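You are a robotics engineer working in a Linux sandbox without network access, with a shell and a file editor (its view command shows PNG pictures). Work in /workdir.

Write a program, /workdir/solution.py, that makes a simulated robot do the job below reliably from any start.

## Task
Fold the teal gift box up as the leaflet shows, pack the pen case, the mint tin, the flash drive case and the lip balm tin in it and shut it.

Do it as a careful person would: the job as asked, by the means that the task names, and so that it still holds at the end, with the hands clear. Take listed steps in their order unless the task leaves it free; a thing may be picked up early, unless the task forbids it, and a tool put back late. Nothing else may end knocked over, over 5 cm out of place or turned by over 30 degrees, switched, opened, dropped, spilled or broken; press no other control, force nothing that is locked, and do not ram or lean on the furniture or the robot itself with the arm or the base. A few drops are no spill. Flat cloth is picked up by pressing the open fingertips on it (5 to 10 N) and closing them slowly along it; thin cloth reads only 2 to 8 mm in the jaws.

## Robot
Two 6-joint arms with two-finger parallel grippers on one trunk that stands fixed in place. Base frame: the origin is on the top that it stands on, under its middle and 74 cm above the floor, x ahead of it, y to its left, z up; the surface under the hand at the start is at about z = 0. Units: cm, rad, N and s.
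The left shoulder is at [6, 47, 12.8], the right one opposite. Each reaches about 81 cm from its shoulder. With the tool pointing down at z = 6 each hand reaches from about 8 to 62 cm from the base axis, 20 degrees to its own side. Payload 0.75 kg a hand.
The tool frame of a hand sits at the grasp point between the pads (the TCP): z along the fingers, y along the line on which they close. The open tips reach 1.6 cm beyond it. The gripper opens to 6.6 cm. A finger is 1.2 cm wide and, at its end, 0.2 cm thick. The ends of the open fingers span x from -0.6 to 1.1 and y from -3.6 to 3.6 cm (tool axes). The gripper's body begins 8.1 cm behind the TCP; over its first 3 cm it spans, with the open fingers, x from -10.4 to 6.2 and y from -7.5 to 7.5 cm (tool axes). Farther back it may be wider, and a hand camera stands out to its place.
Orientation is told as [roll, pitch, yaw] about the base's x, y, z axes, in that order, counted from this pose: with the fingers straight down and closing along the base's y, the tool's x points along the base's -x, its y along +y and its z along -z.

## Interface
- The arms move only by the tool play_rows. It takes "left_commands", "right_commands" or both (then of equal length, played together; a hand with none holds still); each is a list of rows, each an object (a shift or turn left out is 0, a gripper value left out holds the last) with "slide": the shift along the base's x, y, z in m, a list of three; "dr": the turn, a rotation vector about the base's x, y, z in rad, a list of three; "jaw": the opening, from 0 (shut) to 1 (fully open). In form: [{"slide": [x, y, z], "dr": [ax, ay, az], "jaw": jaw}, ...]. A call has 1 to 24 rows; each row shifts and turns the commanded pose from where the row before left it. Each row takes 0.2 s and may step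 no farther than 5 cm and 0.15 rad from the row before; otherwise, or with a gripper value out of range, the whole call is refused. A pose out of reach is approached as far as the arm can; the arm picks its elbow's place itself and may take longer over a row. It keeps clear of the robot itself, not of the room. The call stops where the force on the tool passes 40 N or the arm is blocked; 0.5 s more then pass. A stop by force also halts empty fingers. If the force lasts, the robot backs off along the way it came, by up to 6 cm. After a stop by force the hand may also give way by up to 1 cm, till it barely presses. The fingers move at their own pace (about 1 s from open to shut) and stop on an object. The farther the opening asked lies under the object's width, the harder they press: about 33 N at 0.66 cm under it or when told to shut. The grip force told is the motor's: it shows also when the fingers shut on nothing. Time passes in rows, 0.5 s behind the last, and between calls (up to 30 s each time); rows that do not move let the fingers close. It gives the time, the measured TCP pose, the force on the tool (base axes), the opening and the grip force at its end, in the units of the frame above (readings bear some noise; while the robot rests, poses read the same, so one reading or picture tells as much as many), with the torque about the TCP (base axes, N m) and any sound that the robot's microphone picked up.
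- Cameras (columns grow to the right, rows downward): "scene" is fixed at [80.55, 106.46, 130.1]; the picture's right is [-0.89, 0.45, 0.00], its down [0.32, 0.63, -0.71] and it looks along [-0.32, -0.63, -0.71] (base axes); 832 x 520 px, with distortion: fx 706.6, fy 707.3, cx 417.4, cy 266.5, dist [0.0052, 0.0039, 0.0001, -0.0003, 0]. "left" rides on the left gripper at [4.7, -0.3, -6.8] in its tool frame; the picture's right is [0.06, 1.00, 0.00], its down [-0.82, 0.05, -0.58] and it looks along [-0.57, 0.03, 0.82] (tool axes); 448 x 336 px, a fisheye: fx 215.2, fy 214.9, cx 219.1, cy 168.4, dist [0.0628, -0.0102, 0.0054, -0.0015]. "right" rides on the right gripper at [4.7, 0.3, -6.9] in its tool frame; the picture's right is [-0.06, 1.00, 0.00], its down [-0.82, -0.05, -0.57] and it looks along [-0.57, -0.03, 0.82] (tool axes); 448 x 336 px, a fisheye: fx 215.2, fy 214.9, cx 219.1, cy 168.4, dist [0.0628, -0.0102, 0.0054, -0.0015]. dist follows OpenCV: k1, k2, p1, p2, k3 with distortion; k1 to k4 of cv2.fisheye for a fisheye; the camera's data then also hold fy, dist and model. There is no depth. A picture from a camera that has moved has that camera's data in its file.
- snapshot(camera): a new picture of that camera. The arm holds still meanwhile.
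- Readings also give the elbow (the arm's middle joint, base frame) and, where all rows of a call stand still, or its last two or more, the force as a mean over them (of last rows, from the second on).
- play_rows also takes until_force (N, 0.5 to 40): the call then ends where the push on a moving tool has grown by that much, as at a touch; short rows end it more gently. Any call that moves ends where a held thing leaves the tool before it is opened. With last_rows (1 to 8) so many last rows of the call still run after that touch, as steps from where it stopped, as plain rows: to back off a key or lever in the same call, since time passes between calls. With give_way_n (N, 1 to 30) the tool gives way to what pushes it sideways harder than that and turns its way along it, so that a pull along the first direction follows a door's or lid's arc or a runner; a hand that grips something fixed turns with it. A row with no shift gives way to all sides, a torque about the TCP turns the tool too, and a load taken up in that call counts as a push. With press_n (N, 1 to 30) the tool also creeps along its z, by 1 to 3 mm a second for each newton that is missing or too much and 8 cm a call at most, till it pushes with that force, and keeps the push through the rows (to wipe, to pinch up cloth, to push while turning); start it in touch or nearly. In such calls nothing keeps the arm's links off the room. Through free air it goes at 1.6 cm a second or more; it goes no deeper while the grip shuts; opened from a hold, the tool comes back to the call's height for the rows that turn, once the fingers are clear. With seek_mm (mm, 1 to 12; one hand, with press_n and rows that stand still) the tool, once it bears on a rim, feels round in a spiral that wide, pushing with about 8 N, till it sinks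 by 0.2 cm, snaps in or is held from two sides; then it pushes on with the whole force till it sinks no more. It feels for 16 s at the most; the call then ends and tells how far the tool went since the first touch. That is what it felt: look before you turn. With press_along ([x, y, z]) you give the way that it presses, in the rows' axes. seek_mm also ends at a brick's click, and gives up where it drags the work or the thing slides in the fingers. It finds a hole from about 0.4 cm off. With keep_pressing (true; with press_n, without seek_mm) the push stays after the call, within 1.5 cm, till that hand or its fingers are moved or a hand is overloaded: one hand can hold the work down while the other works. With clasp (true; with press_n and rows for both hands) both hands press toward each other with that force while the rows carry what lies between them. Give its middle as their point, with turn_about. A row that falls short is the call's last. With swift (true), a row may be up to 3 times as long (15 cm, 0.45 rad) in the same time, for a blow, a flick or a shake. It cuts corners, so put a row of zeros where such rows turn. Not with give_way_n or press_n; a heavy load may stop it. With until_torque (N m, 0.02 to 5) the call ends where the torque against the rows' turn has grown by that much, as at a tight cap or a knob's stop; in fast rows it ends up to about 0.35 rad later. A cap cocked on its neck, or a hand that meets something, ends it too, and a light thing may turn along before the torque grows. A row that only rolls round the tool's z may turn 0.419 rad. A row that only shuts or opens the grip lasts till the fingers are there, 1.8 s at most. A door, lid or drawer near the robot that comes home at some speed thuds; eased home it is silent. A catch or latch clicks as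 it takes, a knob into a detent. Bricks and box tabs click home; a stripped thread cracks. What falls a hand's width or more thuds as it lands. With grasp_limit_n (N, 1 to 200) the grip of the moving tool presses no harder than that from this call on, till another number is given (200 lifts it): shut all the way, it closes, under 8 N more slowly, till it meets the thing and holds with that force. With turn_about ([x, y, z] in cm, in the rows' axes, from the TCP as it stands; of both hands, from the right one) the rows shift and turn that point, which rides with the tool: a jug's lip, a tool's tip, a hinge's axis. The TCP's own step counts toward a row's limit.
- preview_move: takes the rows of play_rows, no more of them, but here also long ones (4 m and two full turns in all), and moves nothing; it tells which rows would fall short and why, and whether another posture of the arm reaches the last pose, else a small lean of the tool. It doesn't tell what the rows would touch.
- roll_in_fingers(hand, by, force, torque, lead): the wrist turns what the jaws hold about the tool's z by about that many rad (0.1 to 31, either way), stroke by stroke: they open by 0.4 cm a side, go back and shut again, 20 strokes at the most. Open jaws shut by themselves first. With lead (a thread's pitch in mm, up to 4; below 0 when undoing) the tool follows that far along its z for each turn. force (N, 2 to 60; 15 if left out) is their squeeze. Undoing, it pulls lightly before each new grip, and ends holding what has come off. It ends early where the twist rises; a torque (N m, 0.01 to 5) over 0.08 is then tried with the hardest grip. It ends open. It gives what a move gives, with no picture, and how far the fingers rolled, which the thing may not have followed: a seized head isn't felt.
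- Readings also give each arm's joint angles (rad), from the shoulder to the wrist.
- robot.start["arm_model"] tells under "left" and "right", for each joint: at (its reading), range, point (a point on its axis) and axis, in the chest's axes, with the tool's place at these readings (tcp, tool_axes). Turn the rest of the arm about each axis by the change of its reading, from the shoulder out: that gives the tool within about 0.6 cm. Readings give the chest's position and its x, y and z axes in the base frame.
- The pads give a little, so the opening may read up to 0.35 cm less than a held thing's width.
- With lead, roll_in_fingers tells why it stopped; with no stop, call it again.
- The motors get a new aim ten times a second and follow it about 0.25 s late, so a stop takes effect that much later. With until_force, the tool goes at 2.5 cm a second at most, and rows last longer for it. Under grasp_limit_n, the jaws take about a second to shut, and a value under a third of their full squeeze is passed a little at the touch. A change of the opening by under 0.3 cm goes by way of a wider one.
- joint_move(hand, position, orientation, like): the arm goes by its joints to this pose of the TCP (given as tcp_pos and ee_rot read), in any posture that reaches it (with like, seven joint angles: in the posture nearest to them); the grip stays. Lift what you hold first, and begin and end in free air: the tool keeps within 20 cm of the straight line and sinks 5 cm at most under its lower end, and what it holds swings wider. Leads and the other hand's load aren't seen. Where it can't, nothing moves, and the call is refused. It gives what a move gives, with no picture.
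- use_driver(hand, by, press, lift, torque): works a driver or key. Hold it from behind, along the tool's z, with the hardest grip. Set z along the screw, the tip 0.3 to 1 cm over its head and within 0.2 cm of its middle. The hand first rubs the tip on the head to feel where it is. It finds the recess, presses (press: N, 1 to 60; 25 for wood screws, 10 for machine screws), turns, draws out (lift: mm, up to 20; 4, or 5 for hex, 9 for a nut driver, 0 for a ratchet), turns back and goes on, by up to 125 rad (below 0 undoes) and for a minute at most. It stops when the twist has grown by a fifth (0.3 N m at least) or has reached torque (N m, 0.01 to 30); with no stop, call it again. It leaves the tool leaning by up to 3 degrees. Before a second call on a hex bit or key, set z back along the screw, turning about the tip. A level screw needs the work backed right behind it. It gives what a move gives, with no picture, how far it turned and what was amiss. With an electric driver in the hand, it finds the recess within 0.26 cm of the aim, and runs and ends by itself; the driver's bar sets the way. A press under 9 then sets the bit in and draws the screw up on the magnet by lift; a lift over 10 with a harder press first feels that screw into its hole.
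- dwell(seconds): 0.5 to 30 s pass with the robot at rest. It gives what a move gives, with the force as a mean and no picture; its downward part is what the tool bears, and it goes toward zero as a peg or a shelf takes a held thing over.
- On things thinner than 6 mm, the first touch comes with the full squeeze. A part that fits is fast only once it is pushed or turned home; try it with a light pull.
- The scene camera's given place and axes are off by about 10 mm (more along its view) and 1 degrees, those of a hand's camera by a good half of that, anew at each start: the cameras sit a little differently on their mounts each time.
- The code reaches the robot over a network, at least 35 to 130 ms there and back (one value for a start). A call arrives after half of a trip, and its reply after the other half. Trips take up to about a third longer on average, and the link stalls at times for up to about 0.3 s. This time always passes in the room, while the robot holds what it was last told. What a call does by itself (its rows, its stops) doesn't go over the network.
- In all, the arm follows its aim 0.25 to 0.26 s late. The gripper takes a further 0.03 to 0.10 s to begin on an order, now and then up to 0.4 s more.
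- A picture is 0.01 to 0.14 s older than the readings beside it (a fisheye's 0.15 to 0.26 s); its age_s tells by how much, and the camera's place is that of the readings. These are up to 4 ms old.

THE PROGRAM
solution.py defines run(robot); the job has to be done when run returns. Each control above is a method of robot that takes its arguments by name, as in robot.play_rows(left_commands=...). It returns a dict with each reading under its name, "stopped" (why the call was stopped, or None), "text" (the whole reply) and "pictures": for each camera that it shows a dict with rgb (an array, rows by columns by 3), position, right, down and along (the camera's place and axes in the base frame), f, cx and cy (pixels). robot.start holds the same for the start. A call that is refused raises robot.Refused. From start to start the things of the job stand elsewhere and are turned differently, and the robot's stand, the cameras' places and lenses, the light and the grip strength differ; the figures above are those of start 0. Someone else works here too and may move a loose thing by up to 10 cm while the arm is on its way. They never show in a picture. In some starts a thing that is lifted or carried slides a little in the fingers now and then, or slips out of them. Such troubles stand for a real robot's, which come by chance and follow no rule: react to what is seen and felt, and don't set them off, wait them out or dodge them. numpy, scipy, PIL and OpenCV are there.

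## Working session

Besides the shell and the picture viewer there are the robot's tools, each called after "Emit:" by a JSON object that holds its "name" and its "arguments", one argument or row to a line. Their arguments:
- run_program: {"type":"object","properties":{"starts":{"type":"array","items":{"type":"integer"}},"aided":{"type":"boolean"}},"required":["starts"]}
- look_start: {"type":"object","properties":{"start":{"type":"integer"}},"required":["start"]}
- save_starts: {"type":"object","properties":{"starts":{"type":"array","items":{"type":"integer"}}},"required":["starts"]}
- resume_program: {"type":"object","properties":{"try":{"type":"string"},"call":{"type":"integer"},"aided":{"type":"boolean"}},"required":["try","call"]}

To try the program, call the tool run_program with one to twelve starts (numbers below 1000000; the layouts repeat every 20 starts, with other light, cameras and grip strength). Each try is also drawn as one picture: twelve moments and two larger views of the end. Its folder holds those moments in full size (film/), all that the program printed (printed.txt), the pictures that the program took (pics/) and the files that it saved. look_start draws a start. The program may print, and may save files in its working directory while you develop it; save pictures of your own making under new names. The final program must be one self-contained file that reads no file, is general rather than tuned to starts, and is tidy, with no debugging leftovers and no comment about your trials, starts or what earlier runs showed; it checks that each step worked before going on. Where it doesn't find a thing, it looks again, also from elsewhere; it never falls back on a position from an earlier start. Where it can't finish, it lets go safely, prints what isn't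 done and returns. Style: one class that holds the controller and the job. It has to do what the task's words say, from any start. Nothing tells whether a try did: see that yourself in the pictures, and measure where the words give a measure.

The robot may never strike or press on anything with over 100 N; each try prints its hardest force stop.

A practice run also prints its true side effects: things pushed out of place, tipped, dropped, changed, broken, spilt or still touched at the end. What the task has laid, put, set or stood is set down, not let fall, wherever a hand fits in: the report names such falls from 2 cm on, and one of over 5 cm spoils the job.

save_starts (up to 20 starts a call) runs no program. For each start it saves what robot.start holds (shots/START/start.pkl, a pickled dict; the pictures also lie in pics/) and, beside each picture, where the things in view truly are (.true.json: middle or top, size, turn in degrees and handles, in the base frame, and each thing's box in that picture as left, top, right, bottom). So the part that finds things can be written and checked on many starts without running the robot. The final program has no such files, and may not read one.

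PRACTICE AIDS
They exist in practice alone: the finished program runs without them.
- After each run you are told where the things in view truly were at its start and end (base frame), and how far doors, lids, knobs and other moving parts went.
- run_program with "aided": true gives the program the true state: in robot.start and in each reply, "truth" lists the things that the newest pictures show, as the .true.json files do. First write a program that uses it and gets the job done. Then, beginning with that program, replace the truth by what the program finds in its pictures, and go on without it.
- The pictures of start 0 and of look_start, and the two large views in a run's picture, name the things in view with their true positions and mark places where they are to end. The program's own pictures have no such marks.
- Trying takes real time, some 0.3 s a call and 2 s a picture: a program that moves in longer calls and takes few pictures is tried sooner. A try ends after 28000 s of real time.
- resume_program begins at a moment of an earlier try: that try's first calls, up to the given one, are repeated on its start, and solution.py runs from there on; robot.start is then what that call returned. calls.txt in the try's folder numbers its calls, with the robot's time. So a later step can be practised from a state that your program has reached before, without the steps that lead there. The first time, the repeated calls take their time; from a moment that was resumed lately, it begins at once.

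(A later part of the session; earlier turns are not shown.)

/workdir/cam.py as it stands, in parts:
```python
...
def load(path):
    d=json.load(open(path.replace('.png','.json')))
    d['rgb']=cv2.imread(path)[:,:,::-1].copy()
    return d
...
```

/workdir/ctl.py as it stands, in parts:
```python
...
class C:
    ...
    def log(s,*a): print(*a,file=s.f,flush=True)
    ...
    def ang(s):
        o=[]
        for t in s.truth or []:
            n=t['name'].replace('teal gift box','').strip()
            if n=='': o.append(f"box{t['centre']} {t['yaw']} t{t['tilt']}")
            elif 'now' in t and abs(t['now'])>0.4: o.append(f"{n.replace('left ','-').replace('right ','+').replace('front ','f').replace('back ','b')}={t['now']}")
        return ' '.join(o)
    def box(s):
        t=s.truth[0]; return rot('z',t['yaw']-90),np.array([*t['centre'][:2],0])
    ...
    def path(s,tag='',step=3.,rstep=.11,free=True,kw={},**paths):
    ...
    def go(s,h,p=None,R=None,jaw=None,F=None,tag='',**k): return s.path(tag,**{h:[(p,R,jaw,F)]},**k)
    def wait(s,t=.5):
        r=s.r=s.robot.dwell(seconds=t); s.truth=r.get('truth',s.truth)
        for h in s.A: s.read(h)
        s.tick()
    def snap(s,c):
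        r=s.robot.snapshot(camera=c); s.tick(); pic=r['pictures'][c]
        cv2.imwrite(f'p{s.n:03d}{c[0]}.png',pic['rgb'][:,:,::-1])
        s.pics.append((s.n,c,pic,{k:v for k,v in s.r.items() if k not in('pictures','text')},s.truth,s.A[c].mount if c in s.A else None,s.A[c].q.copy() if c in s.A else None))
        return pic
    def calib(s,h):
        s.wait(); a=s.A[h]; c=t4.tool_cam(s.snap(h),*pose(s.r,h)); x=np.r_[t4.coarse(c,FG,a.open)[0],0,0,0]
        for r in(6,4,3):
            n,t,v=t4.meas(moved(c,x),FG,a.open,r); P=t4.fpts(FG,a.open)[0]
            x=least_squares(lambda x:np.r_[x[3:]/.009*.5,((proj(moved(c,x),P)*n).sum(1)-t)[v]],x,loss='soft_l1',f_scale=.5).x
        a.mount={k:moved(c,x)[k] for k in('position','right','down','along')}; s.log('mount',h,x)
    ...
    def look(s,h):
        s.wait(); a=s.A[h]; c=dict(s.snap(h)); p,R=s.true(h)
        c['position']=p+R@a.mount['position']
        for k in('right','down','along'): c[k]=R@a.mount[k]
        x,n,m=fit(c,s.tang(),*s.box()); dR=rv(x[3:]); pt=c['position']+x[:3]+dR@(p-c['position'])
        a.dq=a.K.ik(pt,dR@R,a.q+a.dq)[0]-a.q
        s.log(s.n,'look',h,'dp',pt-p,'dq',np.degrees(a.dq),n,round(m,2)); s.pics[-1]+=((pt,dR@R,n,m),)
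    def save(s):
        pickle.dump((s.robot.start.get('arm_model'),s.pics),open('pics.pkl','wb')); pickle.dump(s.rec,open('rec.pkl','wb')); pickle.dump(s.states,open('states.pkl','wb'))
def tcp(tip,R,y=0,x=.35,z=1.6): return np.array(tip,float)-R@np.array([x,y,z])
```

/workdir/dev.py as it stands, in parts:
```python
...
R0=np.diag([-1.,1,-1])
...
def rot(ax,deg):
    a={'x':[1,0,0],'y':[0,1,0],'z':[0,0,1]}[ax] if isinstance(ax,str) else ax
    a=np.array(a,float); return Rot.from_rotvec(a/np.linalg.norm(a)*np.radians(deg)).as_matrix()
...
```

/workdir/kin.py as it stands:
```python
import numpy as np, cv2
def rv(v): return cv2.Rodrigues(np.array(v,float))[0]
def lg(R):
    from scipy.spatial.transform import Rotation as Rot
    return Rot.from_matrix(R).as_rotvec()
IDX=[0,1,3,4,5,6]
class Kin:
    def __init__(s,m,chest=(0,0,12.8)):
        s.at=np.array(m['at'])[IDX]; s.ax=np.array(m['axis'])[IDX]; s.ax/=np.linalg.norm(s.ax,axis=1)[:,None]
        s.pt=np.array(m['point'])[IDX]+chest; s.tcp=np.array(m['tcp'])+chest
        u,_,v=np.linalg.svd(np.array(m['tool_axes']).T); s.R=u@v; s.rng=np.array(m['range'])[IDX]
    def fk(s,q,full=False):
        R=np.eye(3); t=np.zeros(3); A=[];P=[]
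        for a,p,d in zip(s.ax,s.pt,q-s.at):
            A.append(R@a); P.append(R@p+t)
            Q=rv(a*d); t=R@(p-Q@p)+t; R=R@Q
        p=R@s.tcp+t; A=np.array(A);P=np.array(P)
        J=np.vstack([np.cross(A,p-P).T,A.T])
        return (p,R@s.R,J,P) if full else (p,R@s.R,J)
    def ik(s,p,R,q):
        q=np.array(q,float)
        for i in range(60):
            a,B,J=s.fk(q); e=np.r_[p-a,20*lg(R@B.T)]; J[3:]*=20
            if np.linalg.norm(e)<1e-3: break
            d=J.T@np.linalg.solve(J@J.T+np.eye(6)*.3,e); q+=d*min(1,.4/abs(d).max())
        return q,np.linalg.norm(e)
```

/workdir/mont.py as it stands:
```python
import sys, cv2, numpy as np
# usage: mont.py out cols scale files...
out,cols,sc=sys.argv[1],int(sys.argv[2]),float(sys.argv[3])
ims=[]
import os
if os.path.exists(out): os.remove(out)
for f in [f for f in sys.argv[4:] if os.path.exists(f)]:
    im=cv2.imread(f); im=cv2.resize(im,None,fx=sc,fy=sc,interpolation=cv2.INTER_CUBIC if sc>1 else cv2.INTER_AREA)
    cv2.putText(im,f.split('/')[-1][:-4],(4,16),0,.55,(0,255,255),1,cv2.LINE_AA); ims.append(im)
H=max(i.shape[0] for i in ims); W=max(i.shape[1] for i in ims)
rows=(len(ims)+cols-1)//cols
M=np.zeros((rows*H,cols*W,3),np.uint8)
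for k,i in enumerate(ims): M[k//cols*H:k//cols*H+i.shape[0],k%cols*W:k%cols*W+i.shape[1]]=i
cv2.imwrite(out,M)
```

View /workdir/v/a.png

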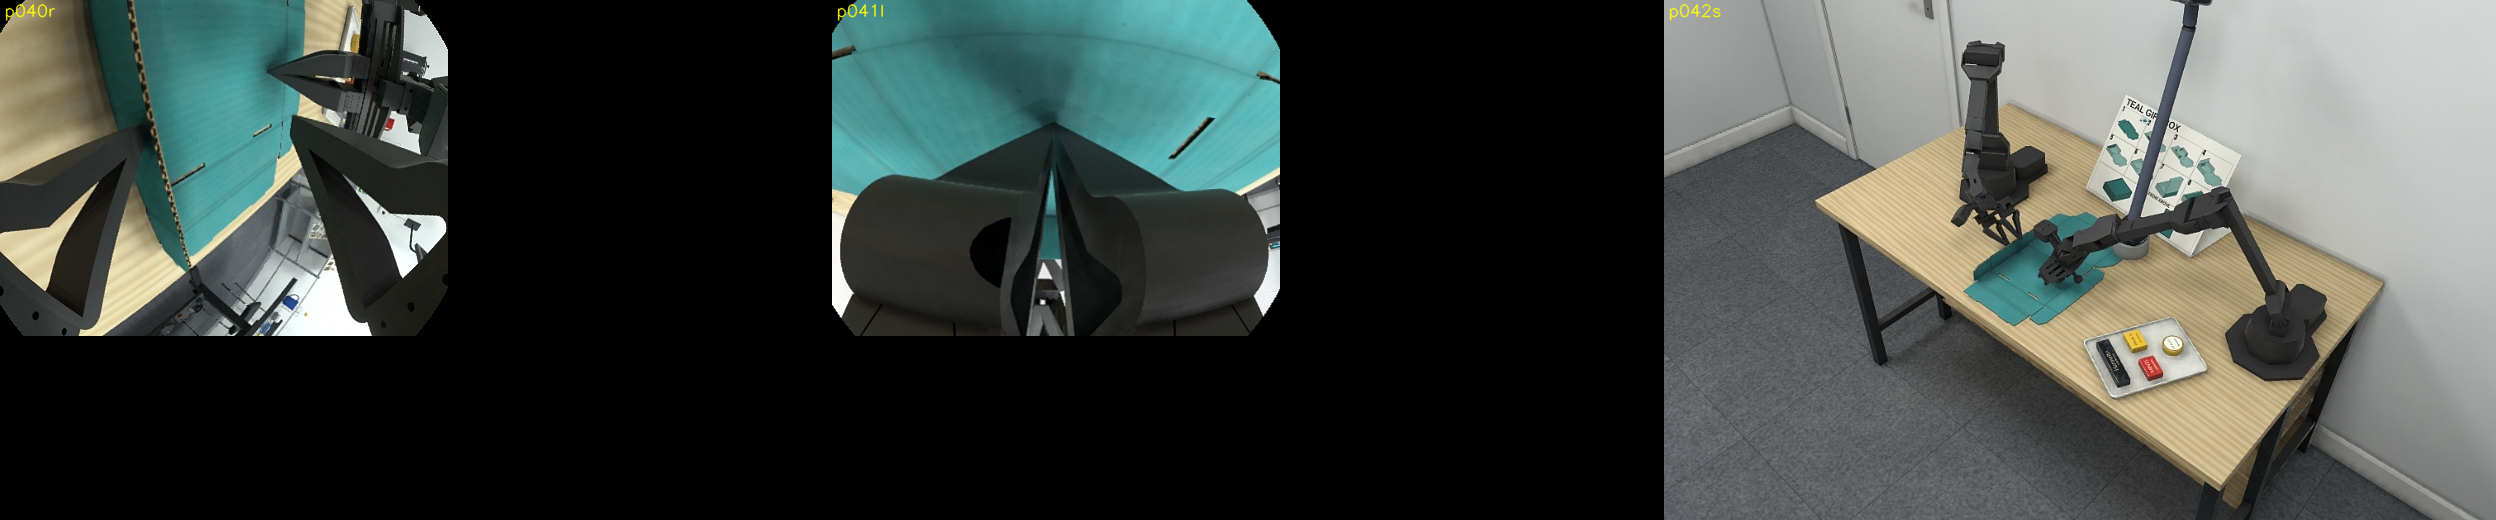

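```bash
cd /workdir; cat > ops.py <<'E'
from ctl import *
def ori(az,tilt,spin=0): return rot('z',az+90)@rot('x',tilt)@rot('z',spin)@R0
def unit(az): return np.array([np.cos(np.radians(az)),np.sin(np.radians(az)),0])
Z=np.array([0,0,1.]); N,Fh='right','left'
class O(C):
    def W(s,tip,R,y=0,jaw=None,F=None):
        Rb,tb=s.B; return (Rb@tcp(tip,R,y)+tb,Rb@R,jaw,None if F is None else Rb@np.array(F,float))
    def mv(s,h,tips,R,y=0,jaw=None,F=None,tag='',**k):
        tips=np.atleast_2d(tips); Fs=[F]*len(tips) if F is None or np.ndim(F)==1 else F
        return s.path(tag,**{h:[s.W(t,R,y,jaw,f) for t,f in zip(tips,Fs)]},**k)
    def upd(s): s.B=s.box()
    def tang(s):
        a=s.A[N]; a.ang=dict(getattr(a,'ang',{}),**C.tang(s)); return a.ang
    def up(s,h,z=14):
        p=s.A[h].goal[0]; s.go(h,[p[0],p[1],max(z,p[2])],tag='up')
    def pin(s,h,at,R,jaw=1,F=20,look=True):
        s.upd(); s.mv(h,[*at,10],R,jaw=jaw)
        if look: s.look(h)
        s.mv(h,[*at,1.3],R); s.mv(h,[*at,.35],R,F=[0,0,-F],tag='pin',step=.5)
    def lift(s,h,hinge,az,r,R,y,amax=56,Fp=12,name=None):
        o=unit(az); H=np.array([*hinge,0]); s.upd(); hh=.2*np.sqrt(1-R[2,2]**2)
        s.mv(h,[H+o*(r+1.5)+Z*9,H+o*(r+1)+Z*2.5],R,y,jaw=1); s.look(h)
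        s.mv(h,H+o*(r+.7)+Z*.9,R,y); s.mv(h,H+o*(r+.7)+Z*hh,R,y,F=-3*Z,step=.3,tag='down')
        s.mv(h,[H+o*r+Z*hh]*2,R,y,F=[-3*Z,-Fp*o-2*Z],step=.2,tag='push')
        E=[o*np.cos(a)+Z*np.sin(a) for a in np.radians(np.arange(8,amax+1,8))]
        s.mv(h,[H+Z*hh+r*e for e in E],R,y,F=[-Fp*e for e in E],tag='arc')
        s.mv(h,[H+Z*hh+(r+1)*E[-1],H+o*(r+1.5)+Z*3],R,y,tag='off',step=1)
    def bend(s,h,hinge,az,r,R,y,amax=126,hold=5,r0=None):
        o=unit(az); H=np.array([*hinge,.15]); s.upd(); r0=r0 or r+1
        P=lambda a:H+r*(o*np.cos(a)+Z*np.sin(a))+.3*(o*np.sin(a)-Z*np.cos(a))
        s.mv(h,H+o*(r0+1)+Z*.5,R,y,step=1.5)
        s.mv(h,[H+o*r+Z*.5]+[P(a) for a in np.radians(np.linspace(25,amax,10))],R,y,tag='bend',step=1,free=False)
        s.wait(hold); s.log(s.ang())
        s.mv(h,[P(a) for a in np.radians(np.linspace(amax,60,5))]+[H+o*(r+.5)+Z*6],R,y,tag='unbend')
    def ear(s,h,su,sv,R,amax=150,r=4.2,z=2.3,hold=1):
        s.upd(); H=np.array([6.9*su,9.9*sv,z]); P=lambda a:H+r*np.array([su*np.cos(a),-sv*np.sin(a),0])
        p0=np.array([11*su,13.5*sv,z])
        s.mv(h,[p0+Z*6,p0],R,jaw=0,tag='ear0')
        s.mv(h,[P(a) for a in np.radians(np.linspace(-20,amax-20,10))],R,tag='ear',step=1.2,free=False)
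        s.wait(hold); s.log(s.ang())
        s.mv(h,[P(a) for a in np.radians(np.linspace(amax-20,60,4))]+[P(1)+Z*6],R,tag='earoff')
E
cat > solution.py <<'E'
import sys; sys.path.insert(0,'/workdir')
from ops import *
def run(robot):
    d=O(robot)
    try: job(d)
    finally: d.save()
def job(d):
    d.upd()
    d.path(right=[d.W([0,-14,12],ori(-90,25),0,1)],left=[d.W([0,6,12],ori(90,20,90),0,1)])
    d.calib(Fh); d.calib(N); d.look(N)
    d.pin(Fh,(0,4),ori(90,20,90))
    d.lift(N,(0,-9.65),-90,4.7,ori(-90,45),-3.3); d.bend(N,(0,-9.65),-90,3.7,ori(-90,45),-3.3)
    d.up(Fh); d.up(N); d.mv(Fh,[0,16,12],ori(90,45,180),3.3)
    d.pin(N,(0,-3),ori(-90,10,-90))
    d.lift(Fh,(0,9.65),90,4.7,ori(90,45,180),3.3); d.bend(Fh,(0,9.65),90,3.7,ori(90,45,180),3.3)
    d.snap(N); d.snap('scene')
    RE=ori(90,20,180)
    d.mv(Fh,[6,14,10],RE); d.look(Fh)
    d.ear(Fh,1,1,RE); d.ear(Fh,-1,1,RE)
    d.snap('scene')
E
python -c "
import pickle,numpy as np
s=pickle.load(open('shots/6/start.pkl','rb')); print(s['arm_model']['right']['range'])"
```

```text
[[-3.05433, 3.05433], [-1.81514, 1.22173], [0.0, 0.0], [0.03491, 3.10669], [-3.05433, 3.05433], [-1.8326, 2.19911], [-3.05433, 3.05433]]
```

Emit:
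{"name": "run_program", "arguments": {
  "starts": [6],
  "aided": true
}}

```text
start 6: the program ran to its end; ended at 91 s after 58 calls; force stops 4, the hardest at 48 N; side effects: gift box is still touched; picture: runs/012_start6/film.png
truly, at the start (base frame, cm): teal gift box middle [20.0, -17.0, 0.2], turned 90.0 degrees; pen case middle [23.3, 23.2, 1.4], turned -73.0 degrees; teal gift box inside top [19.8, -17.0, 0.3], turned 90.0 degrees; mint tin middle [14.9, 25.2, 1.3], turned -73.0 degrees; flash drive case middle [17.4, 16.9, 1.4], turned -73.0 degrees; lip balm tin middle [8.8, 18.8, 1.4], turned -73.0 degrees; teal gift box right front ear middle [29.7, -5.0, 0.2], turned to -0.0 degrees (shut 90.0, open 0.0); teal gift box inner wall middle [34.8, -17.0, 0.2], turned to 0.0 degrees (shut 90.0, open 0.0); teal gift box wall top middle [32.2, -17.0, 0.2], turned to -0.0 degrees (shut 90.0, open 0.0); teal gift box front wall middle [29.5, -17.0, 0.2], turned to -0.0 degrees (shut 90.0, open 0.0); teal gift box right side middle [20.0, -5.0, 0.2], turned to 0.0 degrees (shut 90.0, open 0.0); gift tray middle [15.7, 20.9, 0.6], turned -73.0 degrees; teal gift box right back ear middle [10.5, -5.0, 0.2], turned to 0.0 degrees (shut 90.0, open 0.0); teal gift box left front ear middle [29.7, -29.0, 0.2], turned to -0.0 degrees (shut 90.0, open 0.0); teal gift box back wall middle [10.4, -17.0, 0.2], turned to -0.0 degrees (shut 90.0, open 0.0); teal gift box left side middle [20.0, -29.0, 0.2], turned to 0.0 degrees (shut 90.0, open 0.0)
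truly, at the end (base frame, cm): teal gift box middle [20.0, -16.7, 0.2], turned 90.0 degrees; pen case middle [23.3, 23.2, 1.4], turned -73.0 degrees; teal gift box inside top [19.8, -16.7, 0.3], turned 90.0 degrees; mint tin middle [14.9, 25.2, 1.3], turned -73.0 degrees; flash drive case middle [17.4, 16.9, 1.4], turned -73.0 degrees; lip balm tin middle [8.8, 18.8, 1.4], turned -73.0 degrees; teal gift box left side middle [20.1, -28.7, 0.2], turned to 0.1 degrees (shut 90.0, open 0.0); teal gift box right back ear middle [10.5, -4.8, 0.2], turned to 0.0 degrees (shut 90.0, open 0.0); teal gift box back wall middle [10.5, -16.8, 0.2], turned to 0.0 degrees (shut 90.0, open 0.0); teal gift box front wall middle [29.5, -16.7, 0.2], turned to 0.0 degrees (shut 90.0, open 0.0); teal gift box left back ear middle [10.6, -28.8, 0.2], turned to 0.0 degrees (shut 90.0, open 0.0); teal gift box left front ear middle [29.8, -28.7, 0.2], turned to 0.0 degrees (shut 90.0, open 0.0); teal gift box wall top middle [32.2, -16.7, 0.2], turned to 0.0 degrees (shut 90.0, open 0.0); teal gift box right side middle [19.9, -4.7, 0.2], turned to 0.0 degrees (shut 90.0, open 0.0); teal gift box right lid wing middle [1.1, -5.9, 0.2], turned to 0.0 degrees (shut 90.0, open 0.0); teal gift box lid middle [1.5, -16.8, 0.2], turned to -0.0 degrees (shut 90.0, open 0.0)
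truly, parts that move: teal gift box right front ear turns from 90 (shut) to 0 (open) degrees: -0 at the start, -0 to -0 on the way, 0 at the end; teal gift box inner wall turns from 90 (shut) to 0 (open) degrees: 0 at the start, 0 to 0 on the way, 0 at the end; teal gift box wall top turns from 90 (shut) to 0 (open) degrees: -0 at the start, -0 to -0 on the way, 0 at the end; teal gift box front wall turns from 90 (shut) to 0 (open) degrees: -0 at the start, -0 to 0.1 on the way, 0 at the end; teal gift box right side turns from 90 (shut) to 0 (open) degrees: 0 at the start, 0 to 0 on the way, 0 at the end; teal gift box right back ear turns from 90 (shut) to 0 (open) degrees: 0 at the start, 0 to 0 on the way, 0 at the end; teal gift box left front ear turns from 90 (shut) to 0 (open) degrees: -0 at the start, -0 to -0 on the way, 0 at the end; teal gift box back wall turns from 90 (shut) to 0 (open) degrees: -0 at the start, -0 to -0 on the way, 0 at the end
```

```bash
cd /workdir; D=$(ls -d runs/* | tail -1); cat $D/log.txt | sed 's/ 90.0 t0//'; python mont.py v/a.png 2 1 $D/p0*s.png
```

```text
1  r e=[-0.14  -0.144  1.21 ] re=0.8 F=[5 4 1] o=6.59 box[20.0, -17.0, 0.2] 
1  l e=[-0.13   0.152 -0.923] re=1.4 F=[-3  9 -2] o=6.59 box[20.0, -17.0, 0.2] 
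mount left [-0.067  0.24   1.081 -0.001 -0.004 -0.006]
mount right [-1.01   0.197  0.714  0.003 -0.011  0.002]
7 look right dp [0.037 0.68  1.072] dq [-2.025 -2.318  0.727  4.753 -0.718 -1.279] 210 0.13
8  l e=[-0.     0.192 -0.293] re=0.7 F=[-3 11 -2] o=6.59 box[20.0, -17.0, 0.2] 
10 look left dp [-0.15  -0.146  0.77 ] dq [-1.456 -1.969  3.065  5.616 -3.123 -4.83 ] 188 0.17
11  l e=[-0.144  0.131 -0.224] re=0.3 F=[ 1 -2  2] o=6.59 box[20.0, -17.0, 0.2] 
12 pin l e=[-0.138  0.185  0.251] re=0.5 F=[-4  6 22] o=6.58 box[20.0, -17.0, 0.2] 
13  r e=[-0.898 -0.148  0.026] re=1.7 F=[ 2 -1  4] o=6.59 box[20.0, -17.0, 0.2] 
15 look right dp [-0.274 -0.425 -0.472] dq [-3.101 -1.605  1.189  3.866 -0.619 -1.949] 153 0.13
16  r e=[-0.372 -0.081 -0.029] re=0.8 F=[2 0 4] o=6.59 box[20.0, -17.0, 0.2] 
17 down r e=[-0.259 -0.25   0.144] re=0.3 F=[-4 -6 24] o=6.43 box[20.0, -17.0, 0.2] 
18 push r e=[-0.214 -0.928  0.165] re=1.1 F=[ 0 -3  6] o=6.53 box[20.0, -17.0, 0.2] STOP stopped in row 3 (right hand): the force on the tool passed its limit at 48 N (the reading
19 arc r e=[-0.109 -2.952 -3.7  ] re=1.4 F=[-1  1  0] o=6.6 box[20.0, -17.0, 0.2] STOP stopped in row 2 (right hand): the force on the tool passed its limit at 44 N (the reading
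20 off r e=[ 0.095  0.165 -0.777] re=1.3 F=[0 2 3] o=6.6 box[20.0, -17.0, 0.2] 
21  r e=[-0.152 -0.195 -0.368] re=1.0 F=[ -4 -20  29] o=6.54 box[20.0, -17.0, 0.2] 
22 bend r e=[-0.132 -7.814 -3.001] re=1.1 F=[-4  0  5] o=6.54 box[20.0, -17.0, 0.2] STOP stopped in row 2 (right hand): the force on the tool passed its limit at 47 N (the reading
box[20.0, -17.0, 0.2]
24 unbend r e=[ 0.343  0.225 -0.375] re=0.9 F=[ 0  2 -5] o=6.57 box[20.0, -16.7, 0.2] 
25 up l e=[ 0.523 -0.459 -0.247] re=0.9 F=[-2  6 -3] o=6.59 box[20.0, -16.7, 0.2] 
26 up r e=[ 0.027 -0.274 -0.245] re=0.5 F=[-1  1 -5] o=6.57 box[20.0, -16.7, 0.2] 
27  l e=[-0.216 -0.356  1.418] re=1.3 F=[ 2 -7  1] o=6.59 box[20.0, -16.7, 0.2] 
28  r e=[-0.148 -0.038 -0.343] re=1.2 F=[-3 -5 -2] o=6.57 box[20.0, -16.7, 0.2] 
30 look right dp [-1.251  1.291  0.126] dq [ 0.238 -1.751  1.276  3.873 -2.555  1.006] 120 0.12
31  r e=[-0.038 -0.107 -0.162] re=0.4 F=[0 2 4] o=6.57 box[20.0, -16.7, 0.2] 
32 pin r e=[-0.157 -0.367  0.23 ] re=0.8 F=[-2  0  6] o=6.53 box[20.0, -16.7, 0.2] STOP stopped in row 2 (right hand): the force on the tool passed its limit at 47 N (the reading
33  l e=[0.646 0.594 0.258] re=1.6 F=[ 1 -1  2] o=6.59 box[20.0, -16.7, 0.2] 
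35 look left dp [ 0.095 -0.759  0.327] dq [-1.906 -1.092  1.521  8.34  -1.485 -8.079] 166 0.1
36  l e=[ 0.276  0.18  -0.083] re=0.8 F=[1 0 1] o=6.59 box[20.0, -16.7, 0.2] 
37 down l e=[-0.024  0.271  0.048] re=0.3 F=[0 4 8] o=6.58 box[20.0, -16.7, 0.2] 
38 push l e=[-0.029 -0.391  0.79 ] re=1.5 F=[ 0  1 -1] o=6.59 box[20.0, -16.7, 0.2] 
39 arc l e=[-0.407  0.436 -1.063] re=1.3 F=[-3  5  1] o=6.59 box[20.0, -16.7, 0.2] 
40 off l e=[ 0.073  0.282 -0.257] re=0.6 F=[ 3 -6 -2] o=6.59 box[20.0, -16.7, 0.2] 
41  l e=[ 0.139 -0.     0.44 ] re=0.6 F=[-2  5  2] o=6.59 box[20.0, -16.7, 0.2] 
42 bend l e=[-0.057 -0.165 -0.264] re=0.4 F=[-2  7  0] o=6.59 box[20.0, -16.7, 0.2] 
box[20.0, -16.7, 0.2]
44 unbend l e=[ 0.11  -0.062 -0.576] re=0.7 F=[ 2 -6 -3] o=6.59 box[20.0, -16.7, 0.2] 
47  l e=[ 0.213 -0.048  0.357] re=0.8 F=[-3  6 -1] o=6.59 box[20.0, -16.7, 0.2] 
49 look left dp [0.508 0.259 0.236] dq [-1.517 -1.471  1.524  5.169 -1.564 -4.724] 156 0.13
50 ear0 l e=[-0.124  0.218  0.093] re=0.3 F=[ 0 -2  3] o=0.0 box[20.0, -16.7, 0.2] 
51 ear l e=[-0.16   0.069 -1.151] re=1.0 F=[  4 -11  -1] o=0.0 box[20.0, -16.7, 0.2] 
box[20.0, -16.7, 0.2]
53 earoff l e=[-0.031  0.117 -1.145] re=0.9 F=[ 0  0 -3] o=0.0 box[20.0, -16.7, 0.2] 
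54 ear0 l e=[-0.128 -0.099  0.95 ] re=1.0 F=[ 0 -1  2] o=0.0 box[20.0, -16.7, 0.2] 
55 ear l e=[ 0.106 -0.207 -0.506] re=0.6 F=[ 2 -8 -1] o=0.0 box[20.0, -16.7, 0.2] 
box[20.0, -16.7, 0.2]
57 earoff l e=[-0.011 -0.193 -0.661] re=0.7 F=[ 0  0 -3] o=0.0 box[20.0, -16.7, 0.2] 
```

```bash
cd /workdir; cat > solution.py <<'E'
import sys; sys.path.insert(0,'/workdir')
from ops import *
def run(robot):
    d=O(robot)
    try: job(d)
    finally: d.save()
def job(d):
    d.upd(); rng=np.random.default_rng(1)
    for h,az0 in((N,-90),(Fh,90)):
        a=d.A[h]; home=a.goal
        d.mv(h,[0,np.sign(az0)*8,12],ori(az0,20,0 if h==N else 180)); d.calib(h); d.look(h)
        k=0
        while k<22:
            sp=(0 if h==N else 180)+rng.uniform(-120,120); az=az0+rng.uniform(-90,90)*(1 if h==N else .5)
            R=ori(az,rng.uniform(0,48),sp+(az-az0)*(1)); tip=[rng.uniform(-6,14),rng.uniform(-14,8) if h==N else rng.uniform(0,14),rng.uniform(6,9)]
            p,Rw,_,_=d.W(tip,R); q,e=a.K.ik(p,Rw,a.q)
            if e>.05 or (q<a.K.rng[:,0]+.2).any() or (q>a.K.rng[:,1]-.2).any() or q[2]<.5 or abs(q[4])<.4 or abs(q-a.q).max()>2: continue
            if min((p+Rw@x)[2] for x in([-10.4,0,-8],[6.2,0,-6],[0,7.5,-8],[0,-7.5,-8],[0,3.6,1.6],[0,-3.6,1.6]))<3: continue
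            k+=1; d.go(h,p,Rw); d.look(h)
            if k%3==0:
                for s in(1,-1):
                    d.go(h,*a.K.fk(q+s*np.radians([3,1.5,2,6,6,6]))[:2]); d.go(h,p,Rw,step=1,rstep=.04); d.look(h)
        d.up(h,20); d.go(h,*home)
E
```

```text
(no output)
```

Emit:
{"name": "run_program", "arguments": {
  "starts": [6,20,13],
  "aided": true
}}

```text
start 6: the program ran to its end; ended at 296 s after 261 calls; force stops 2, the hardest at 45 N; side effects: none; picture: runs/013_start6/film.png
truly, at the start (base frame, cm): teal gift box middle [20.0, -17.0, 0.2], turned 90.0 degrees; pen case middle [23.3, 23.2, 1.4], turned -73.0 degrees; teal gift box inside top [19.8, -17.0, 0.3], turned 90.0 degrees; mint tin middle [14.9, 25.2, 1.3], turned -73.0 degrees; flash drive case middle [17.4, 16.9, 1.4], turned -73.0 degrees; lip balm tin middle [8.8, 18.8, 1.4], turned -73.0 degrees; teal gift box right front ear middle [29.7, -5.0, 0.2], turned to -0.0 degrees (shut 90.0, open 0.0); teal gift box inner wall middle [34.8, -17.0, 0.2], turned to 0.0 degrees (shut 90.0, open 0.0); teal gift box wall top middle [32.2, -17.0, 0.2], turned to -0.0 degrees (shut 90.0, open 0.0); teal gift box front wall middle [29.5, -17.0, 0.2], turned to -0.0 degrees (shut 90.0, open 0.0); teal gift box right side middle [20.0, -5.0, 0.2], turned to 0.0 degrees (shut 90.0, open 0.0); gift tray middle [15.7, 20.9, 0.6], turned -73.0 degrees; teal gift box right back ear middle [10.5, -5.0, 0.2], turned to 0.0 degrees (shut 90.0, open 0.0); teal gift box left front ear middle [29.7, -29.0, 0.2], turned to -0.0 degrees (shut 90.0, open 0.0); teal gift box back wall middle [10.4, -17.0, 0.2], turned to -0.0 degrees (shut 90.0, open 0.0); teal gift box left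 side middle [20.0, -29.0, 0.2], turned to 0.0 degrees (shut 90.0, open 0.0)
truly, at the end (base frame, cm): teal gift box middle [10.4, -19.3, 0.2], turned 94.0 degrees; pen case middle [23.1, 23.3, 1.4], turned -73.0 degrees; teal gift box inside top [10.2, -19.3, 0.3], turned 94.0 degrees; mint tin middle [14.7, 25.2, 1.3], turned -73.0 degrees; flash drive case middle [17.2, 17.0, 1.4], turned -73.0 degrees; lip balm tin middle [8.6, 18.9, 1.4], turned -73.0 degrees; teal gift box inner wall middle [25.2, -18.1, 0.2], turned to -0.0 degrees (shut 90.0, open 0.0); teal gift box right front ear middle [19.1, -6.5, 0.2], turned to 1.0 degrees (shut 90.0, open 0.0); teal gift box wall top middle [22.5, -18.3, 0.2], turned to -0.0 degrees (shut 90.0, open 0.0); teal gift box front wall middle [19.9, -18.5, 0.2], turned to 0.0 degrees (shut 90.0, open 0.0); gift tray middle [15.5, 20.9, 0.6], turned -73.0 degrees; teal gift box right side middle [9.4, -7.3, 0.2], turned to 0.0 degrees (shut 90.0, open 0.0); teal gift box left front ear middle [21.0, -30.5, 0.2], turned to 0.2 degrees (shut 90.0, open 0.0); teal gift box left side middle [11.3, -31.2, 0.2], turned to 0.0 degrees (shut 90.0, open 0.0); teal gift box right back ear middle [0.0, -8.0, 0.2], turned to 0.1 degrees (shut 90.0, open 0.0); teal gift box back wall middle [0.9, -20.0, 0.2], turned to -0.0 degrees (shut 90.0, open 0.0)
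truly, parts that move: teal gift box right front ear turns from 90 (shut) to 0 (open) degrees: -0 at the start, -0 to 1 on the way, 1 at the end; teal gift box inner wall turns from 90 (shut) to 0 (open) degrees: 0 at the start, 0 to 0 on the way, -0 at the end; teal gift box wall top turns from 90 (shut) to 0 (open) degrees: -0 at the start, -0 to -0 on the way, -0 at the end; teal gift box front wall turns from 90 (shut) to 0 (open) degrees: -0 at the start, -0 to 0.2 on the way, 0 at the end; teal gift box right side turns from 90 (shut) to 0 (open) degrees: 0 at the start, 0 to 0.1 on the way, 0 at the end; teal gift box right back ear turns from 90 (shut) to 0 (open) degrees: 0 at the start, 0 to 0.1 on the way, 0.1 at the end; teal gift box left front ear turns from 90 (shut) to 0 (open) degrees: -0 at the start, -0 to 0.2 on the way, 0.2 at the end; teal gift box back wall turns from 90 (shut) to 0 (open) degrees: -0 at the start, -0 to -0 on the way, -0 at the end
  return _methods._mean(a, axis=axis, dtype=dtype,
  ret = ret.dtype.type(ret / rcount)

start 20: the program ran to its end; ended at 311 s after 260 calls; force stops 5, the hardest at 46 N; side effects: none; picture: runs/013_start20/film.png
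truly, at the start (base frame, cm): teal gift box middle [30.0, -12.0, 0.2], turned 90.0 degrees; pen case middle [23.4, 33.9, 1.4], turned -22.0 degrees; teal gift box inside top [29.8, -12.0, 0.3], turned 90.0 degrees; mint tin middle [16.7, 28.5, 1.3], turned -22.0 degrees; flash drive case middle [24.7, 25.4, 1.4], turned -22.0 degrees; lip balm tin middle [17.9, 19.8, 1.4], turned -22.0 degrees; teal gift box right side middle [30.0, 0.0, 0.2], turned to 0.0 degrees (shut 90.0, open 0.0); teal gift box right back ear middle [20.5, 0.0, 0.2], turned to 0.0 degrees (shut 90.0, open 0.0); teal gift box right front ear middle [39.7, 0.0, 0.2], turned to -0.0 degrees (shut 90.0, open 0.0); teal gift box back wall middle [20.4, -12.0, 0.2], turned to -0.0 degrees (shut 90.0, open 0.0); teal gift box front wall middle [39.5, -12.0, 0.2], turned to -0.0 degrees (shut 90.0, open 0.0); teal gift box right lid wing middle [11.2, -1.0, 0.2], turned to 0.0 degrees (shut 90.0, open 0.0); teal gift box wall top middle [42.2, -12.0, 0.2], turned to -0.0 degrees (shut 90.0, open 0.0); teal gift box inner wall middle [44.8, -12.0, 0.2], turned to 0.0 degrees (shut 90.0, open 0.0); gift tray middle [20.5, 26.5, 0.6], turned -22.0 degrees; teal gift box lid middle [11.4, -12.0, 0.2], turned to 0.0 degrees (shut 90.0, open 0.0)
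truly, at the end (base frame, cm): teal gift box middle [28.3, -11.1, 0.2], turned 92.0 degrees; pen case middle [23.4, 33.9, 1.4], turned -22.0 degrees; teal gift box inside top [28.1, -11.1, 0.3], turned 92.0 degrees; mint tin middle [16.7, 28.5, 1.3], turned -22.0 degrees; flash drive case middle [24.7, 25.4, 1.4], turned -22.0 degrees; lip balm tin middle [17.9, 19.8, 1.4], turned -22.0 degrees; teal gift box front wall middle [37.8, -10.7, 0.2], turned to 0.0 degrees (shut 90.0, open 0.0); teal gift box right front ear middle [37.5, 1.3, 0.2], turned to 0.0 degrees (shut 90.0, open 0.0); teal gift box wall top middle [40.5, -10.5, 0.2], turned to 0.0 degrees (shut 90.0, open 0.0); teal gift box inner wall middle [43.1, -10.4, 0.2], turned to -0.0 degrees (shut 90.0, open 0.0); teal gift box right side middle [27.7, 0.9, 0.2], turned to 0.1 degrees (shut 90.0, open 0.0); teal gift box left front ear middle [38.5, -22.6, 0.2], turned to 0.0 degrees (shut 90.0, open 0.0); teal gift box back wall middle [18.7, -11.5, 0.2], turned to 0.0 degrees (shut 90.0, open 0.0); teal gift box left side middle [28.8, -23.1, 0.2], turned to 0.0 degrees (shut 90.0, open 0.0); teal gift box left back ear middle [19.3, -23.5, 0.2], turned to 0.1 degrees (shut 90.0, open 0.0); teal gift box lid middle [9.7, -11.9, 0.2], turned to 0.0 degrees (shut 90.0, open 0.0)
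truly, parts that move: teal gift box right side turns from 90 (shut) to 0 (open) degrees: 0 at the start, 0 to 0.1 on the way, 0.1 at the end; teal gift box right back ear turns from 90 (shut) to 0 (open) degrees: 0 at the start, 0 to 0 on the way, 0 at the end; teal gift box right front ear turns from 90 (shut) to 0 (open) degrees: -0 at the start, -0 to -0 on the way, 0 at the end; teal gift box back wall turns from 90 (shut) to 0 (open) degrees: -0 at the start, -0 to -0 on the way, 0 at the end; teal gift box front wall turns from 90 (shut) to 0 (open) degrees: -0 at the start, -0 to -0 on the way, 0 at the end; teal gift box right lid wing turns from 90 (shut) to 0 (open) degrees: 0 at the start, 0 to 0 on the way, 0 at the end; teal gift box wall top turns from 90 (shut) to 0 (open) degrees: -0 at the start, -0 to -0 on the way, 0 at the end; teal gift box inner wall turns from 90 (shut) to 0 (open) degrees: 0 at the start, 0 to 0 on the way, -0 at the end

start 13: the program ran to its end; ended at 311 s after 260 calls; force stops 1, the hardest at 46 N; side effects: none; picture: runs/013_start13/film.png
truly, at the start (base frame, cm): teal gift box middle [25.0, -12.0, 0.2], turned 90.0 degrees; pen case middle [35.9, 22.8, 1.4], turned -118.0 degrees; teal gift box inside top [24.8, -12.0, 0.3], turned 90.0 degrees; mint tin middle [31.3, 30.2, 1.3], turned -118.0 degrees; flash drive case middle [27.3, 22.6, 1.4], turned -118.0 degrees; lip balm tin middle [22.5, 30.0, 1.4], turned -118.0 degrees; teal gift box right front ear middle [34.7, 0.0, 0.2], turned to -0.0 degrees (shut 90.0, open 0.0); teal gift box front wall middle [34.5, -12.0, 0.2], turned to -0.0 degrees (shut 90.0, open 0.0); teal gift box wall top middle [37.2, -12.0, 0.2], turned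 to -0.0 degrees (shut 90.0, open 0.0); teal gift box inner wall middle [39.8, -12.0, 0.2], turned to 0.0 degrees (shut 90.0, open 0.0); teal gift box right side middle [25.0, 0.0, 0.2], turned to 0.0 degrees (shut 90.0, open 0.0); teal gift box left front ear middle [34.7, -24.0, 0.2], turned to -0.0 degrees (shut 90.0, open 0.0); teal gift box right back ear middle [15.5, 0.0, 0.2], turned to 0.0 degrees (shut 90.0, open 0.0); teal gift box back wall middle [15.4, -12.0, 0.2], turned to -0.0 degrees (shut 90.0, open 0.0); teal gift box left side middle [25.0, -24.0, 0.2], turned to 0.0 degrees (shut 90.0, open 0.0); gift tray middle [28.9, 26.6, 0.6], turned -118.0 degrees
truly, at the end (base frame, cm): teal gift box middle [25.0, -12.0, 0.2], turned 90.0 degrees; pen case middle [35.9, 22.8, 1.4], turned -118.0 degrees; teal gift box inside top [24.8, -12.0, 0.3], turned 90.0 degrees; mint tin middle [31.3, 30.2, 1.3], turned -118.0 degrees; flash drive case middle [27.3, 22.6, 1.4], turned -118.0 degrees; lip balm tin middle [22.5, 30.0, 1.4], turned -118.0 degrees; teal gift box right side middle [25.0, 0.0, 0.2], turned to 0.0 degrees (shut 90.0, open 0.0); teal gift box right front ear middle [34.7, 0.0, 0.2], turned to -0.0 degrees (shut 90.0, open 0.0); teal gift box right back ear middle [15.5, 0.0, 0.2], turned to 0.0 degrees (shut 90.0, open 0.0); teal gift box front wall middle [34.5, -12.0, 0.2], turned to -0.0 degrees (shut 90.0, open 0.0); teal gift box back wall middle [15.4, -12.0, 0.2], turned to -0.0 degrees (shut 90.0, open 0.0); teal gift box wall top middle [37.2, -12.0, 0.2], turned to -0.0 degrees (shut 90.0, open 0.0); teal gift box inner wall middle [39.8, -12.0, 0.2], turned to 0.0 degrees (shut 90.0, open 0.0); teal gift box right lid wing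 middle [6.2, -1.0, 0.2], turned to 0.0 degrees (shut 90.0, open 0.0); teal gift box lid middle [6.4, -12.0, 0.2], turned to 0.0 degrees (shut 90.0, open 0.0); teal gift box left side middle [25.0, -24.0, 0.2], turned to 0.0 degrees (shut 90.0, open 0.0)
truly, parts that move: teal gift box right front ear turns from 90 (shut) to 0 (open) degrees: -0 at the start, -0 to -0 on the way, -0 at the end; teal gift box front wall turns from 90 (shut) to 0 (open) degrees: -0 at the start, -0 to -0 on the way, -0 at the end; teal gift box wall top turns from 90 (shut) to 0 (open) degrees: -0 at the start, -0 to -0 on the way, -0 at the end; teal gift box inner wall turns from 90 (shut) to 0 (open) degrees: 0 at the start, 0 to 0 on the way, 0 at the end; teal gift box right side turns from 90 (shut) to 0 (open) degrees: 0 at the start, 0 to 0 on the way, 0 at the end; teal gift box left front ear turns from 90 (shut) to 0 (open) degrees: -0 at the start, -0 to -0 on the way, -0 at the end; teal gift box right back ear turns from 90 (shut) to 0 (open) degrees: 0 at the start, 0 to 0 on the way, 0 at the end; teal gift box back wall turns from 90 (shut) to 0 (open) degrees: -0 at the start, -0 to -0 on the way, -0 at the end
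```

```bash
cd /workdir; ls runs | tail -3; grep -h -E "look|STOP|TXT|short" runs/013_start6/log.txt | cut -c1-120 | head -80
```

```text
013_start13
013_start20
013_start6
5 look right dp [-0.45   0.845  0.997] dq [-0.27  -2.217  0.838  4.12  -1.843  0.462] 205 0.2
8 look right dp [-0.058  0.093 -0.334] dq [-0.44  -1.68   1.116  5.166 -2.729 -1.165] 119 0.17
11 look right dp [-0.114 -0.485 -0.14 ] dq [-1.077 -2.019  1.784  4.994 -2.603 -1.023] 205 0.12
14 look right dp [-0.568  0.602  0.431] dq [ 1.565 -1.391  0.418  3.195 -0.412  2.018] 176 0.21
18 look right dp [ 0.073 -0.08   0.047] dq [ 1.288 -1.632  0.533  3.39  -0.523  1.647] 171 0.22
22 look right dp [-0.085  0.017 -0.021] dq [ 1.484 -1.599  0.507  3.469 -0.4    1.83 ] 170 0.21
25 look right dp [ 0.571 -0.506 -0.379] dq [-0.421 -1.347  0.732  5.174 -1.498 -0.635] 158 0.16
28 look right dp [-0.081 -0.019 -0.092] dq [-0.422 -1.763  1.612  4.689 -2.716  0.088] 132 0.16
32 look right dp [ 0.146 -0.688 -0.221] dq [-1.787 -1.511  1.913  4.713 -2.55  -1.821] 124 0.15
36 look right dp [ 0.004  0.037 -0.025] dq [-1.717 -1.481  1.915  4.726 -2.636 -1.808] 131 0.18
40 look right dp [-0.004  0.007 -0.009] dq [-1.71  -1.419  1.871  4.722 -2.568 -1.779] 145 0.18
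43 look right dp [-0.713  0.964  0.682] dq [ 0.242 -0.947  0.228  3.877 -2.131  0.519] 125 0.3
46 look right dp [ 0.082 -0.673 -0.211] dq [-0.842 -1.559  1.61   4.596 -2.809 -0.712] 126 0.26
49 look right dp [-0.193  0.288  0.503] dq [-0.15  -1.833  0.797  4.63  -2.008 -0.313] 174 0.14
53 look right dp [ 0.024 -0.008 -0.008] dq [-0.21  -1.823  0.806  4.627 -2.032 -0.363] 164 0.17
57 look right dp [-0.046  0.045 -0.006] dq [-0.119 -1.772  0.78   4.699 -2.069 -0.36 ] 161 0.13
60 look right dp [-0.083 -0.247 -0.157] dq [-0.28  -1.824  1.173  4.596 -2.072  0.002] 153 0.22
63 look right dp [ 0.201 -0.255 -0.473] dq [-1.048 -1.437  1.747  5.197 -2.852 -1.206] 146 0.2
66 look right dp [ 0.086 -0.128  0.293] dq [-1.446 -1.706  1.405  5.31  -2.177 -1.615] 160 0.13
70 look right dp [-0.028 -0.02  -0.003] dq [-1.444 -1.745  1.444  5.29  -2.139 -1.639] 161 0.13
74 look right dp [0.016 0.056 0.006] dq [-1.316 -1.682  1.359  5.183 -2.158 -1.42 ] 158 0.12
77 look right dp [-0.175  0.094 -0.057] dq [-0.915 -1.867  1.684  5.324 -2.638 -1.203] 164 0.14
80 look right dp [ 0.06  -0.077 -0.461] dq [-1.029 -1.402  1.983  5.251 -3.212 -1.452] 149 0.17
83 look right dp [ 0.104 -0.245  0.333] dq [-1.558 -1.797  1.692  5.227 -2.517 -1.839] 103 0.14
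87 look right dp [ 0.006 -0.004 -0.014] dq [-1.49  -1.922  1.868  5.115 -2.829 -1.732] 98 0.11
91 look right dp [-0.001  0.014 -0.043] dq [-1.458 -1.903  1.946  5.12  -2.991 -1.706] 98 0.16
94 look right dp [-0.334  0.577  0.298] dq [ 0.047 -1.393  0.714  4.49  -1.818  0.579] 153 0.15
97 look right dp [-0.077  0.077 -0.119] dq [ 0.401 -1.08   0.643  3.902 -1.736  0.93 ] 147 0.12
100 look right dp [ 0.341  0.022 -0.125] dq [-0.357 -0.984  1.045  5.002 -2.565 -0.724] 157 0.13
104 look right dp [-0.023  0.014 -0.02 ] dq [-0.299 -0.93   1.009  4.959 -2.539 -0.783] 156 0.18
108 look right dp [-0.03   0.132 -0.048] dq [-0.138 -0.63   0.731  4.956 -2.448 -0.736] 149 0.14
111 look right dp [ 0.114 -0.679 -0.031] dq [-1.115 -1.661  2.295  5.044 -3.396 -1.309] 210 0.18
114 look right dp [-0.187  0.342  0.825] dq [ 0.503 -2.141  0.839  3.97  -0.968  0.816] 294 0.18
117 look right dp [ 0.268 -0.069 -0.462] dq [-0.416 -1.83   1.52   4.762 -2.506 -0.125] 246 0.19
121 look right dp [ 0.016 -0.028  0.038] dq [-0.471 -1.881  1.491  4.775 -2.412 -0.126] 248 0.21
125 look right dp [-0.03   0.063 -0.005] dq [-0.36  -1.798  1.411  4.766 -2.387 -0.044] 249 0.19
128 look right dp [-0.134  0.25   0.016] dq [ 0.352 -1.207  0.669  4.789 -1.28   0.254] 130 0.22
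136 look left dp [-0.024 -0.045  0.806] dq [-1.582 -1.504  1.809  5.359 -1.986 -4.816] 208 0.17
   TXT ['left hand out of reach, approached as far as the arm can: row 9 (row 9: the arm would meet the other arm; short
139 look left dp [-0.15   0.063 -0.115] dq [-1.502 -1.954  2.905  5.53  -2.806 -4.854] 199 0.2
142 look left dp [ 0.045 -0.187  0.099] dq [-1.355 -1.568  2.017  4.991 -2.262 -4.359] 184 0.16
   TXT ['left hand out of reach, approached as far as the arm can: row 4 (row 4: the arm would meet the other arm; short
145 look left dp [-0.041  0.069  0.053] dq [-1.403 -1.716  2.183  5.179 -2.19  -4.579] 173 0.11
   TXT ['left hand out of reach, approached as far as the arm can: row 5 (row 5: the arm would meet the other arm; short
149 look left dp [0.011 0.041 0.011] dq [-1.466 -1.788  2.308  5.293 -2.208 -4.634] 165 0.13
   TXT ['left hand out of reach, approached as far as the arm can: row 2 (row 2: the arm would meet the other arm; short
   TXT ['left hand out of reach, approached as far as the arm can: row 1 (row 1: the arm would meet the other arm; short
153 look left dp [ 0.067 -0.014  0.043] dq [-1.592 -1.585  1.867  5.473 -1.777 -4.668] 142 0.11
   TXT ['left hand out of reach, approached as far as the arm can: row 1 (row 1: the arm would meet the other arm; short
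156 look left dp [-0.042 -0.008  0.011] dq [-1.534 -1.639  1.94   5.425 -1.838 -4.509] 141 0.1
   TXT ['left hand out of reach, approached as far as the arm can: row 3 (row 3: the arm would meet the other arm; short
159 look left dp [-0.001 -0.007 -0.036] dq [-1.519 -1.572  1.879  5.386 -1.803 -4.455] 153 0.13
   TXT ['left hand out of reach, approached as far as the arm can: row 1 (row 1: the arm would meet the other arm; short
162 look left dp [ 0.025 -0.003  0.051] dq [-1.549 -1.587  1.814  5.408 -1.742 -4.517] 153 0.14
   TXT ['left hand out of reach, approached as far as the arm can: row 7 (row 7: the arm would meet the other arm; short
166 look left dp [-0.046 -0.032  0.037] dq [-1.478 -1.344  1.266  5.314 -1.168 -4.268] 141 0.14
   TXT ['left hand out of reach, approached as far as the arm can: row 1 (row 1: the arm would meet the other arm; short
170 look left dp [-0.079  0.007  0.015] dq [-1.582 -1.61   1.845  5.897 -1.643 -4.692] 83 0.09
173 look left dp [ 0.192  0.276 -0.334] dq [-1.842 -4.403  7.905  5.578 -5.289 -5.725] 71 0.13
   TXT ['left hand out of reach, approached as far as the arm can: row 8 (row 8: the arm would meet the other arm; short
176 look left dp [ 0.333 -0.803 -0.172] dq [-1.846 -2.117  4.086  5.935 -3.849 -6.84 ] 119 0.12
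   TXT ['left hand out of reach, approached as far as the arm can: row 1 (row 1: the arm would meet the other arm; short
179 look left dp [-0.013 -0.001  0.042] dq [-1.824 -2.189  4.121  5.906 -3.863 -6.758] 118 0.11
   TXT ['left hand out of reach, approached as far as the arm can: row 5 (row 5: the arm would meet the other arm; short
183 look left dp [-0.13   0.085  0.172] dq [-1.64  -2.599  4.428  5.586 -3.838 -6.274] 173 0.24
   TXT ['left hand out of reach, approached as far as the arm can: row 1 (row 1: the arm would meet the other arm; short
   TXT ['left hand out of reach, approached as far as the arm can: row 1 (row 1: the arm would meet the other arm; short
187 look left dp [-0.     0.004 -0.01 ] dq [-1.637 -2.57   4.391  5.57  -3.798 -6.259] 176 0.21
   TXT ['left hand out of reach, approached as far as the arm can: row 1 (row 1: the arm would meet the other arm; short
190 look left dp [0.024 0.007 0.003] dq [-1.658 -2.492  4.241  5.548 -3.656 -6.265] 176 0.23
193 look left dp [ 0.032 -0.346  0.25 ] dq [-1.603 -1.728  2.461  5.652 -2.438 -5.53 ] 133 0.09
196 look left dp [ 0.378 -0.625  0.445] dq [-1.658 -0.922  1.544  6.588 -0.547 -5.978] 187 0.14
197  l e=[ 2.086 11.246  0.656] re=88.2 F=[-4  0  9] o=6.59 box[20.0, -17.0, 0.2] 90.0 t0 STOP stopped in row 3 (left ha
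   TXT ['left hand out of reach, approached as far as the arm can: row 21 (row 21: the arm would meet the other arm; sho
   TXT ['left hand out of reach, approached as far as the arm can: row 1 (row 1: the arm would meet the other arm; short
201 look left dp [ 0.656 -0.011  0.202] dq [-2.112 -0.546  0.632  6.256 -0.497 -4.563] 66 0.09
   TXT ['left hand out of reach, approached as far as the arm can: row 1 (row 1: the arm would meet the other arm; short
205 look left dp [-0.37  -0.087  0.222] dq [-1.317 -1.185  1.371  4.647 -2.006 -3.569] 128 0.21
   TXT ["left hand out of reach, approached as far as the arm can: row 5 (row 5: the arm can't take that pose from this 
208 look left dp [ 0.163  0.02  -0.111] dq [-1.198 -0.985  0.716 -9.04  -0.603 10.244] 106 0.23
```

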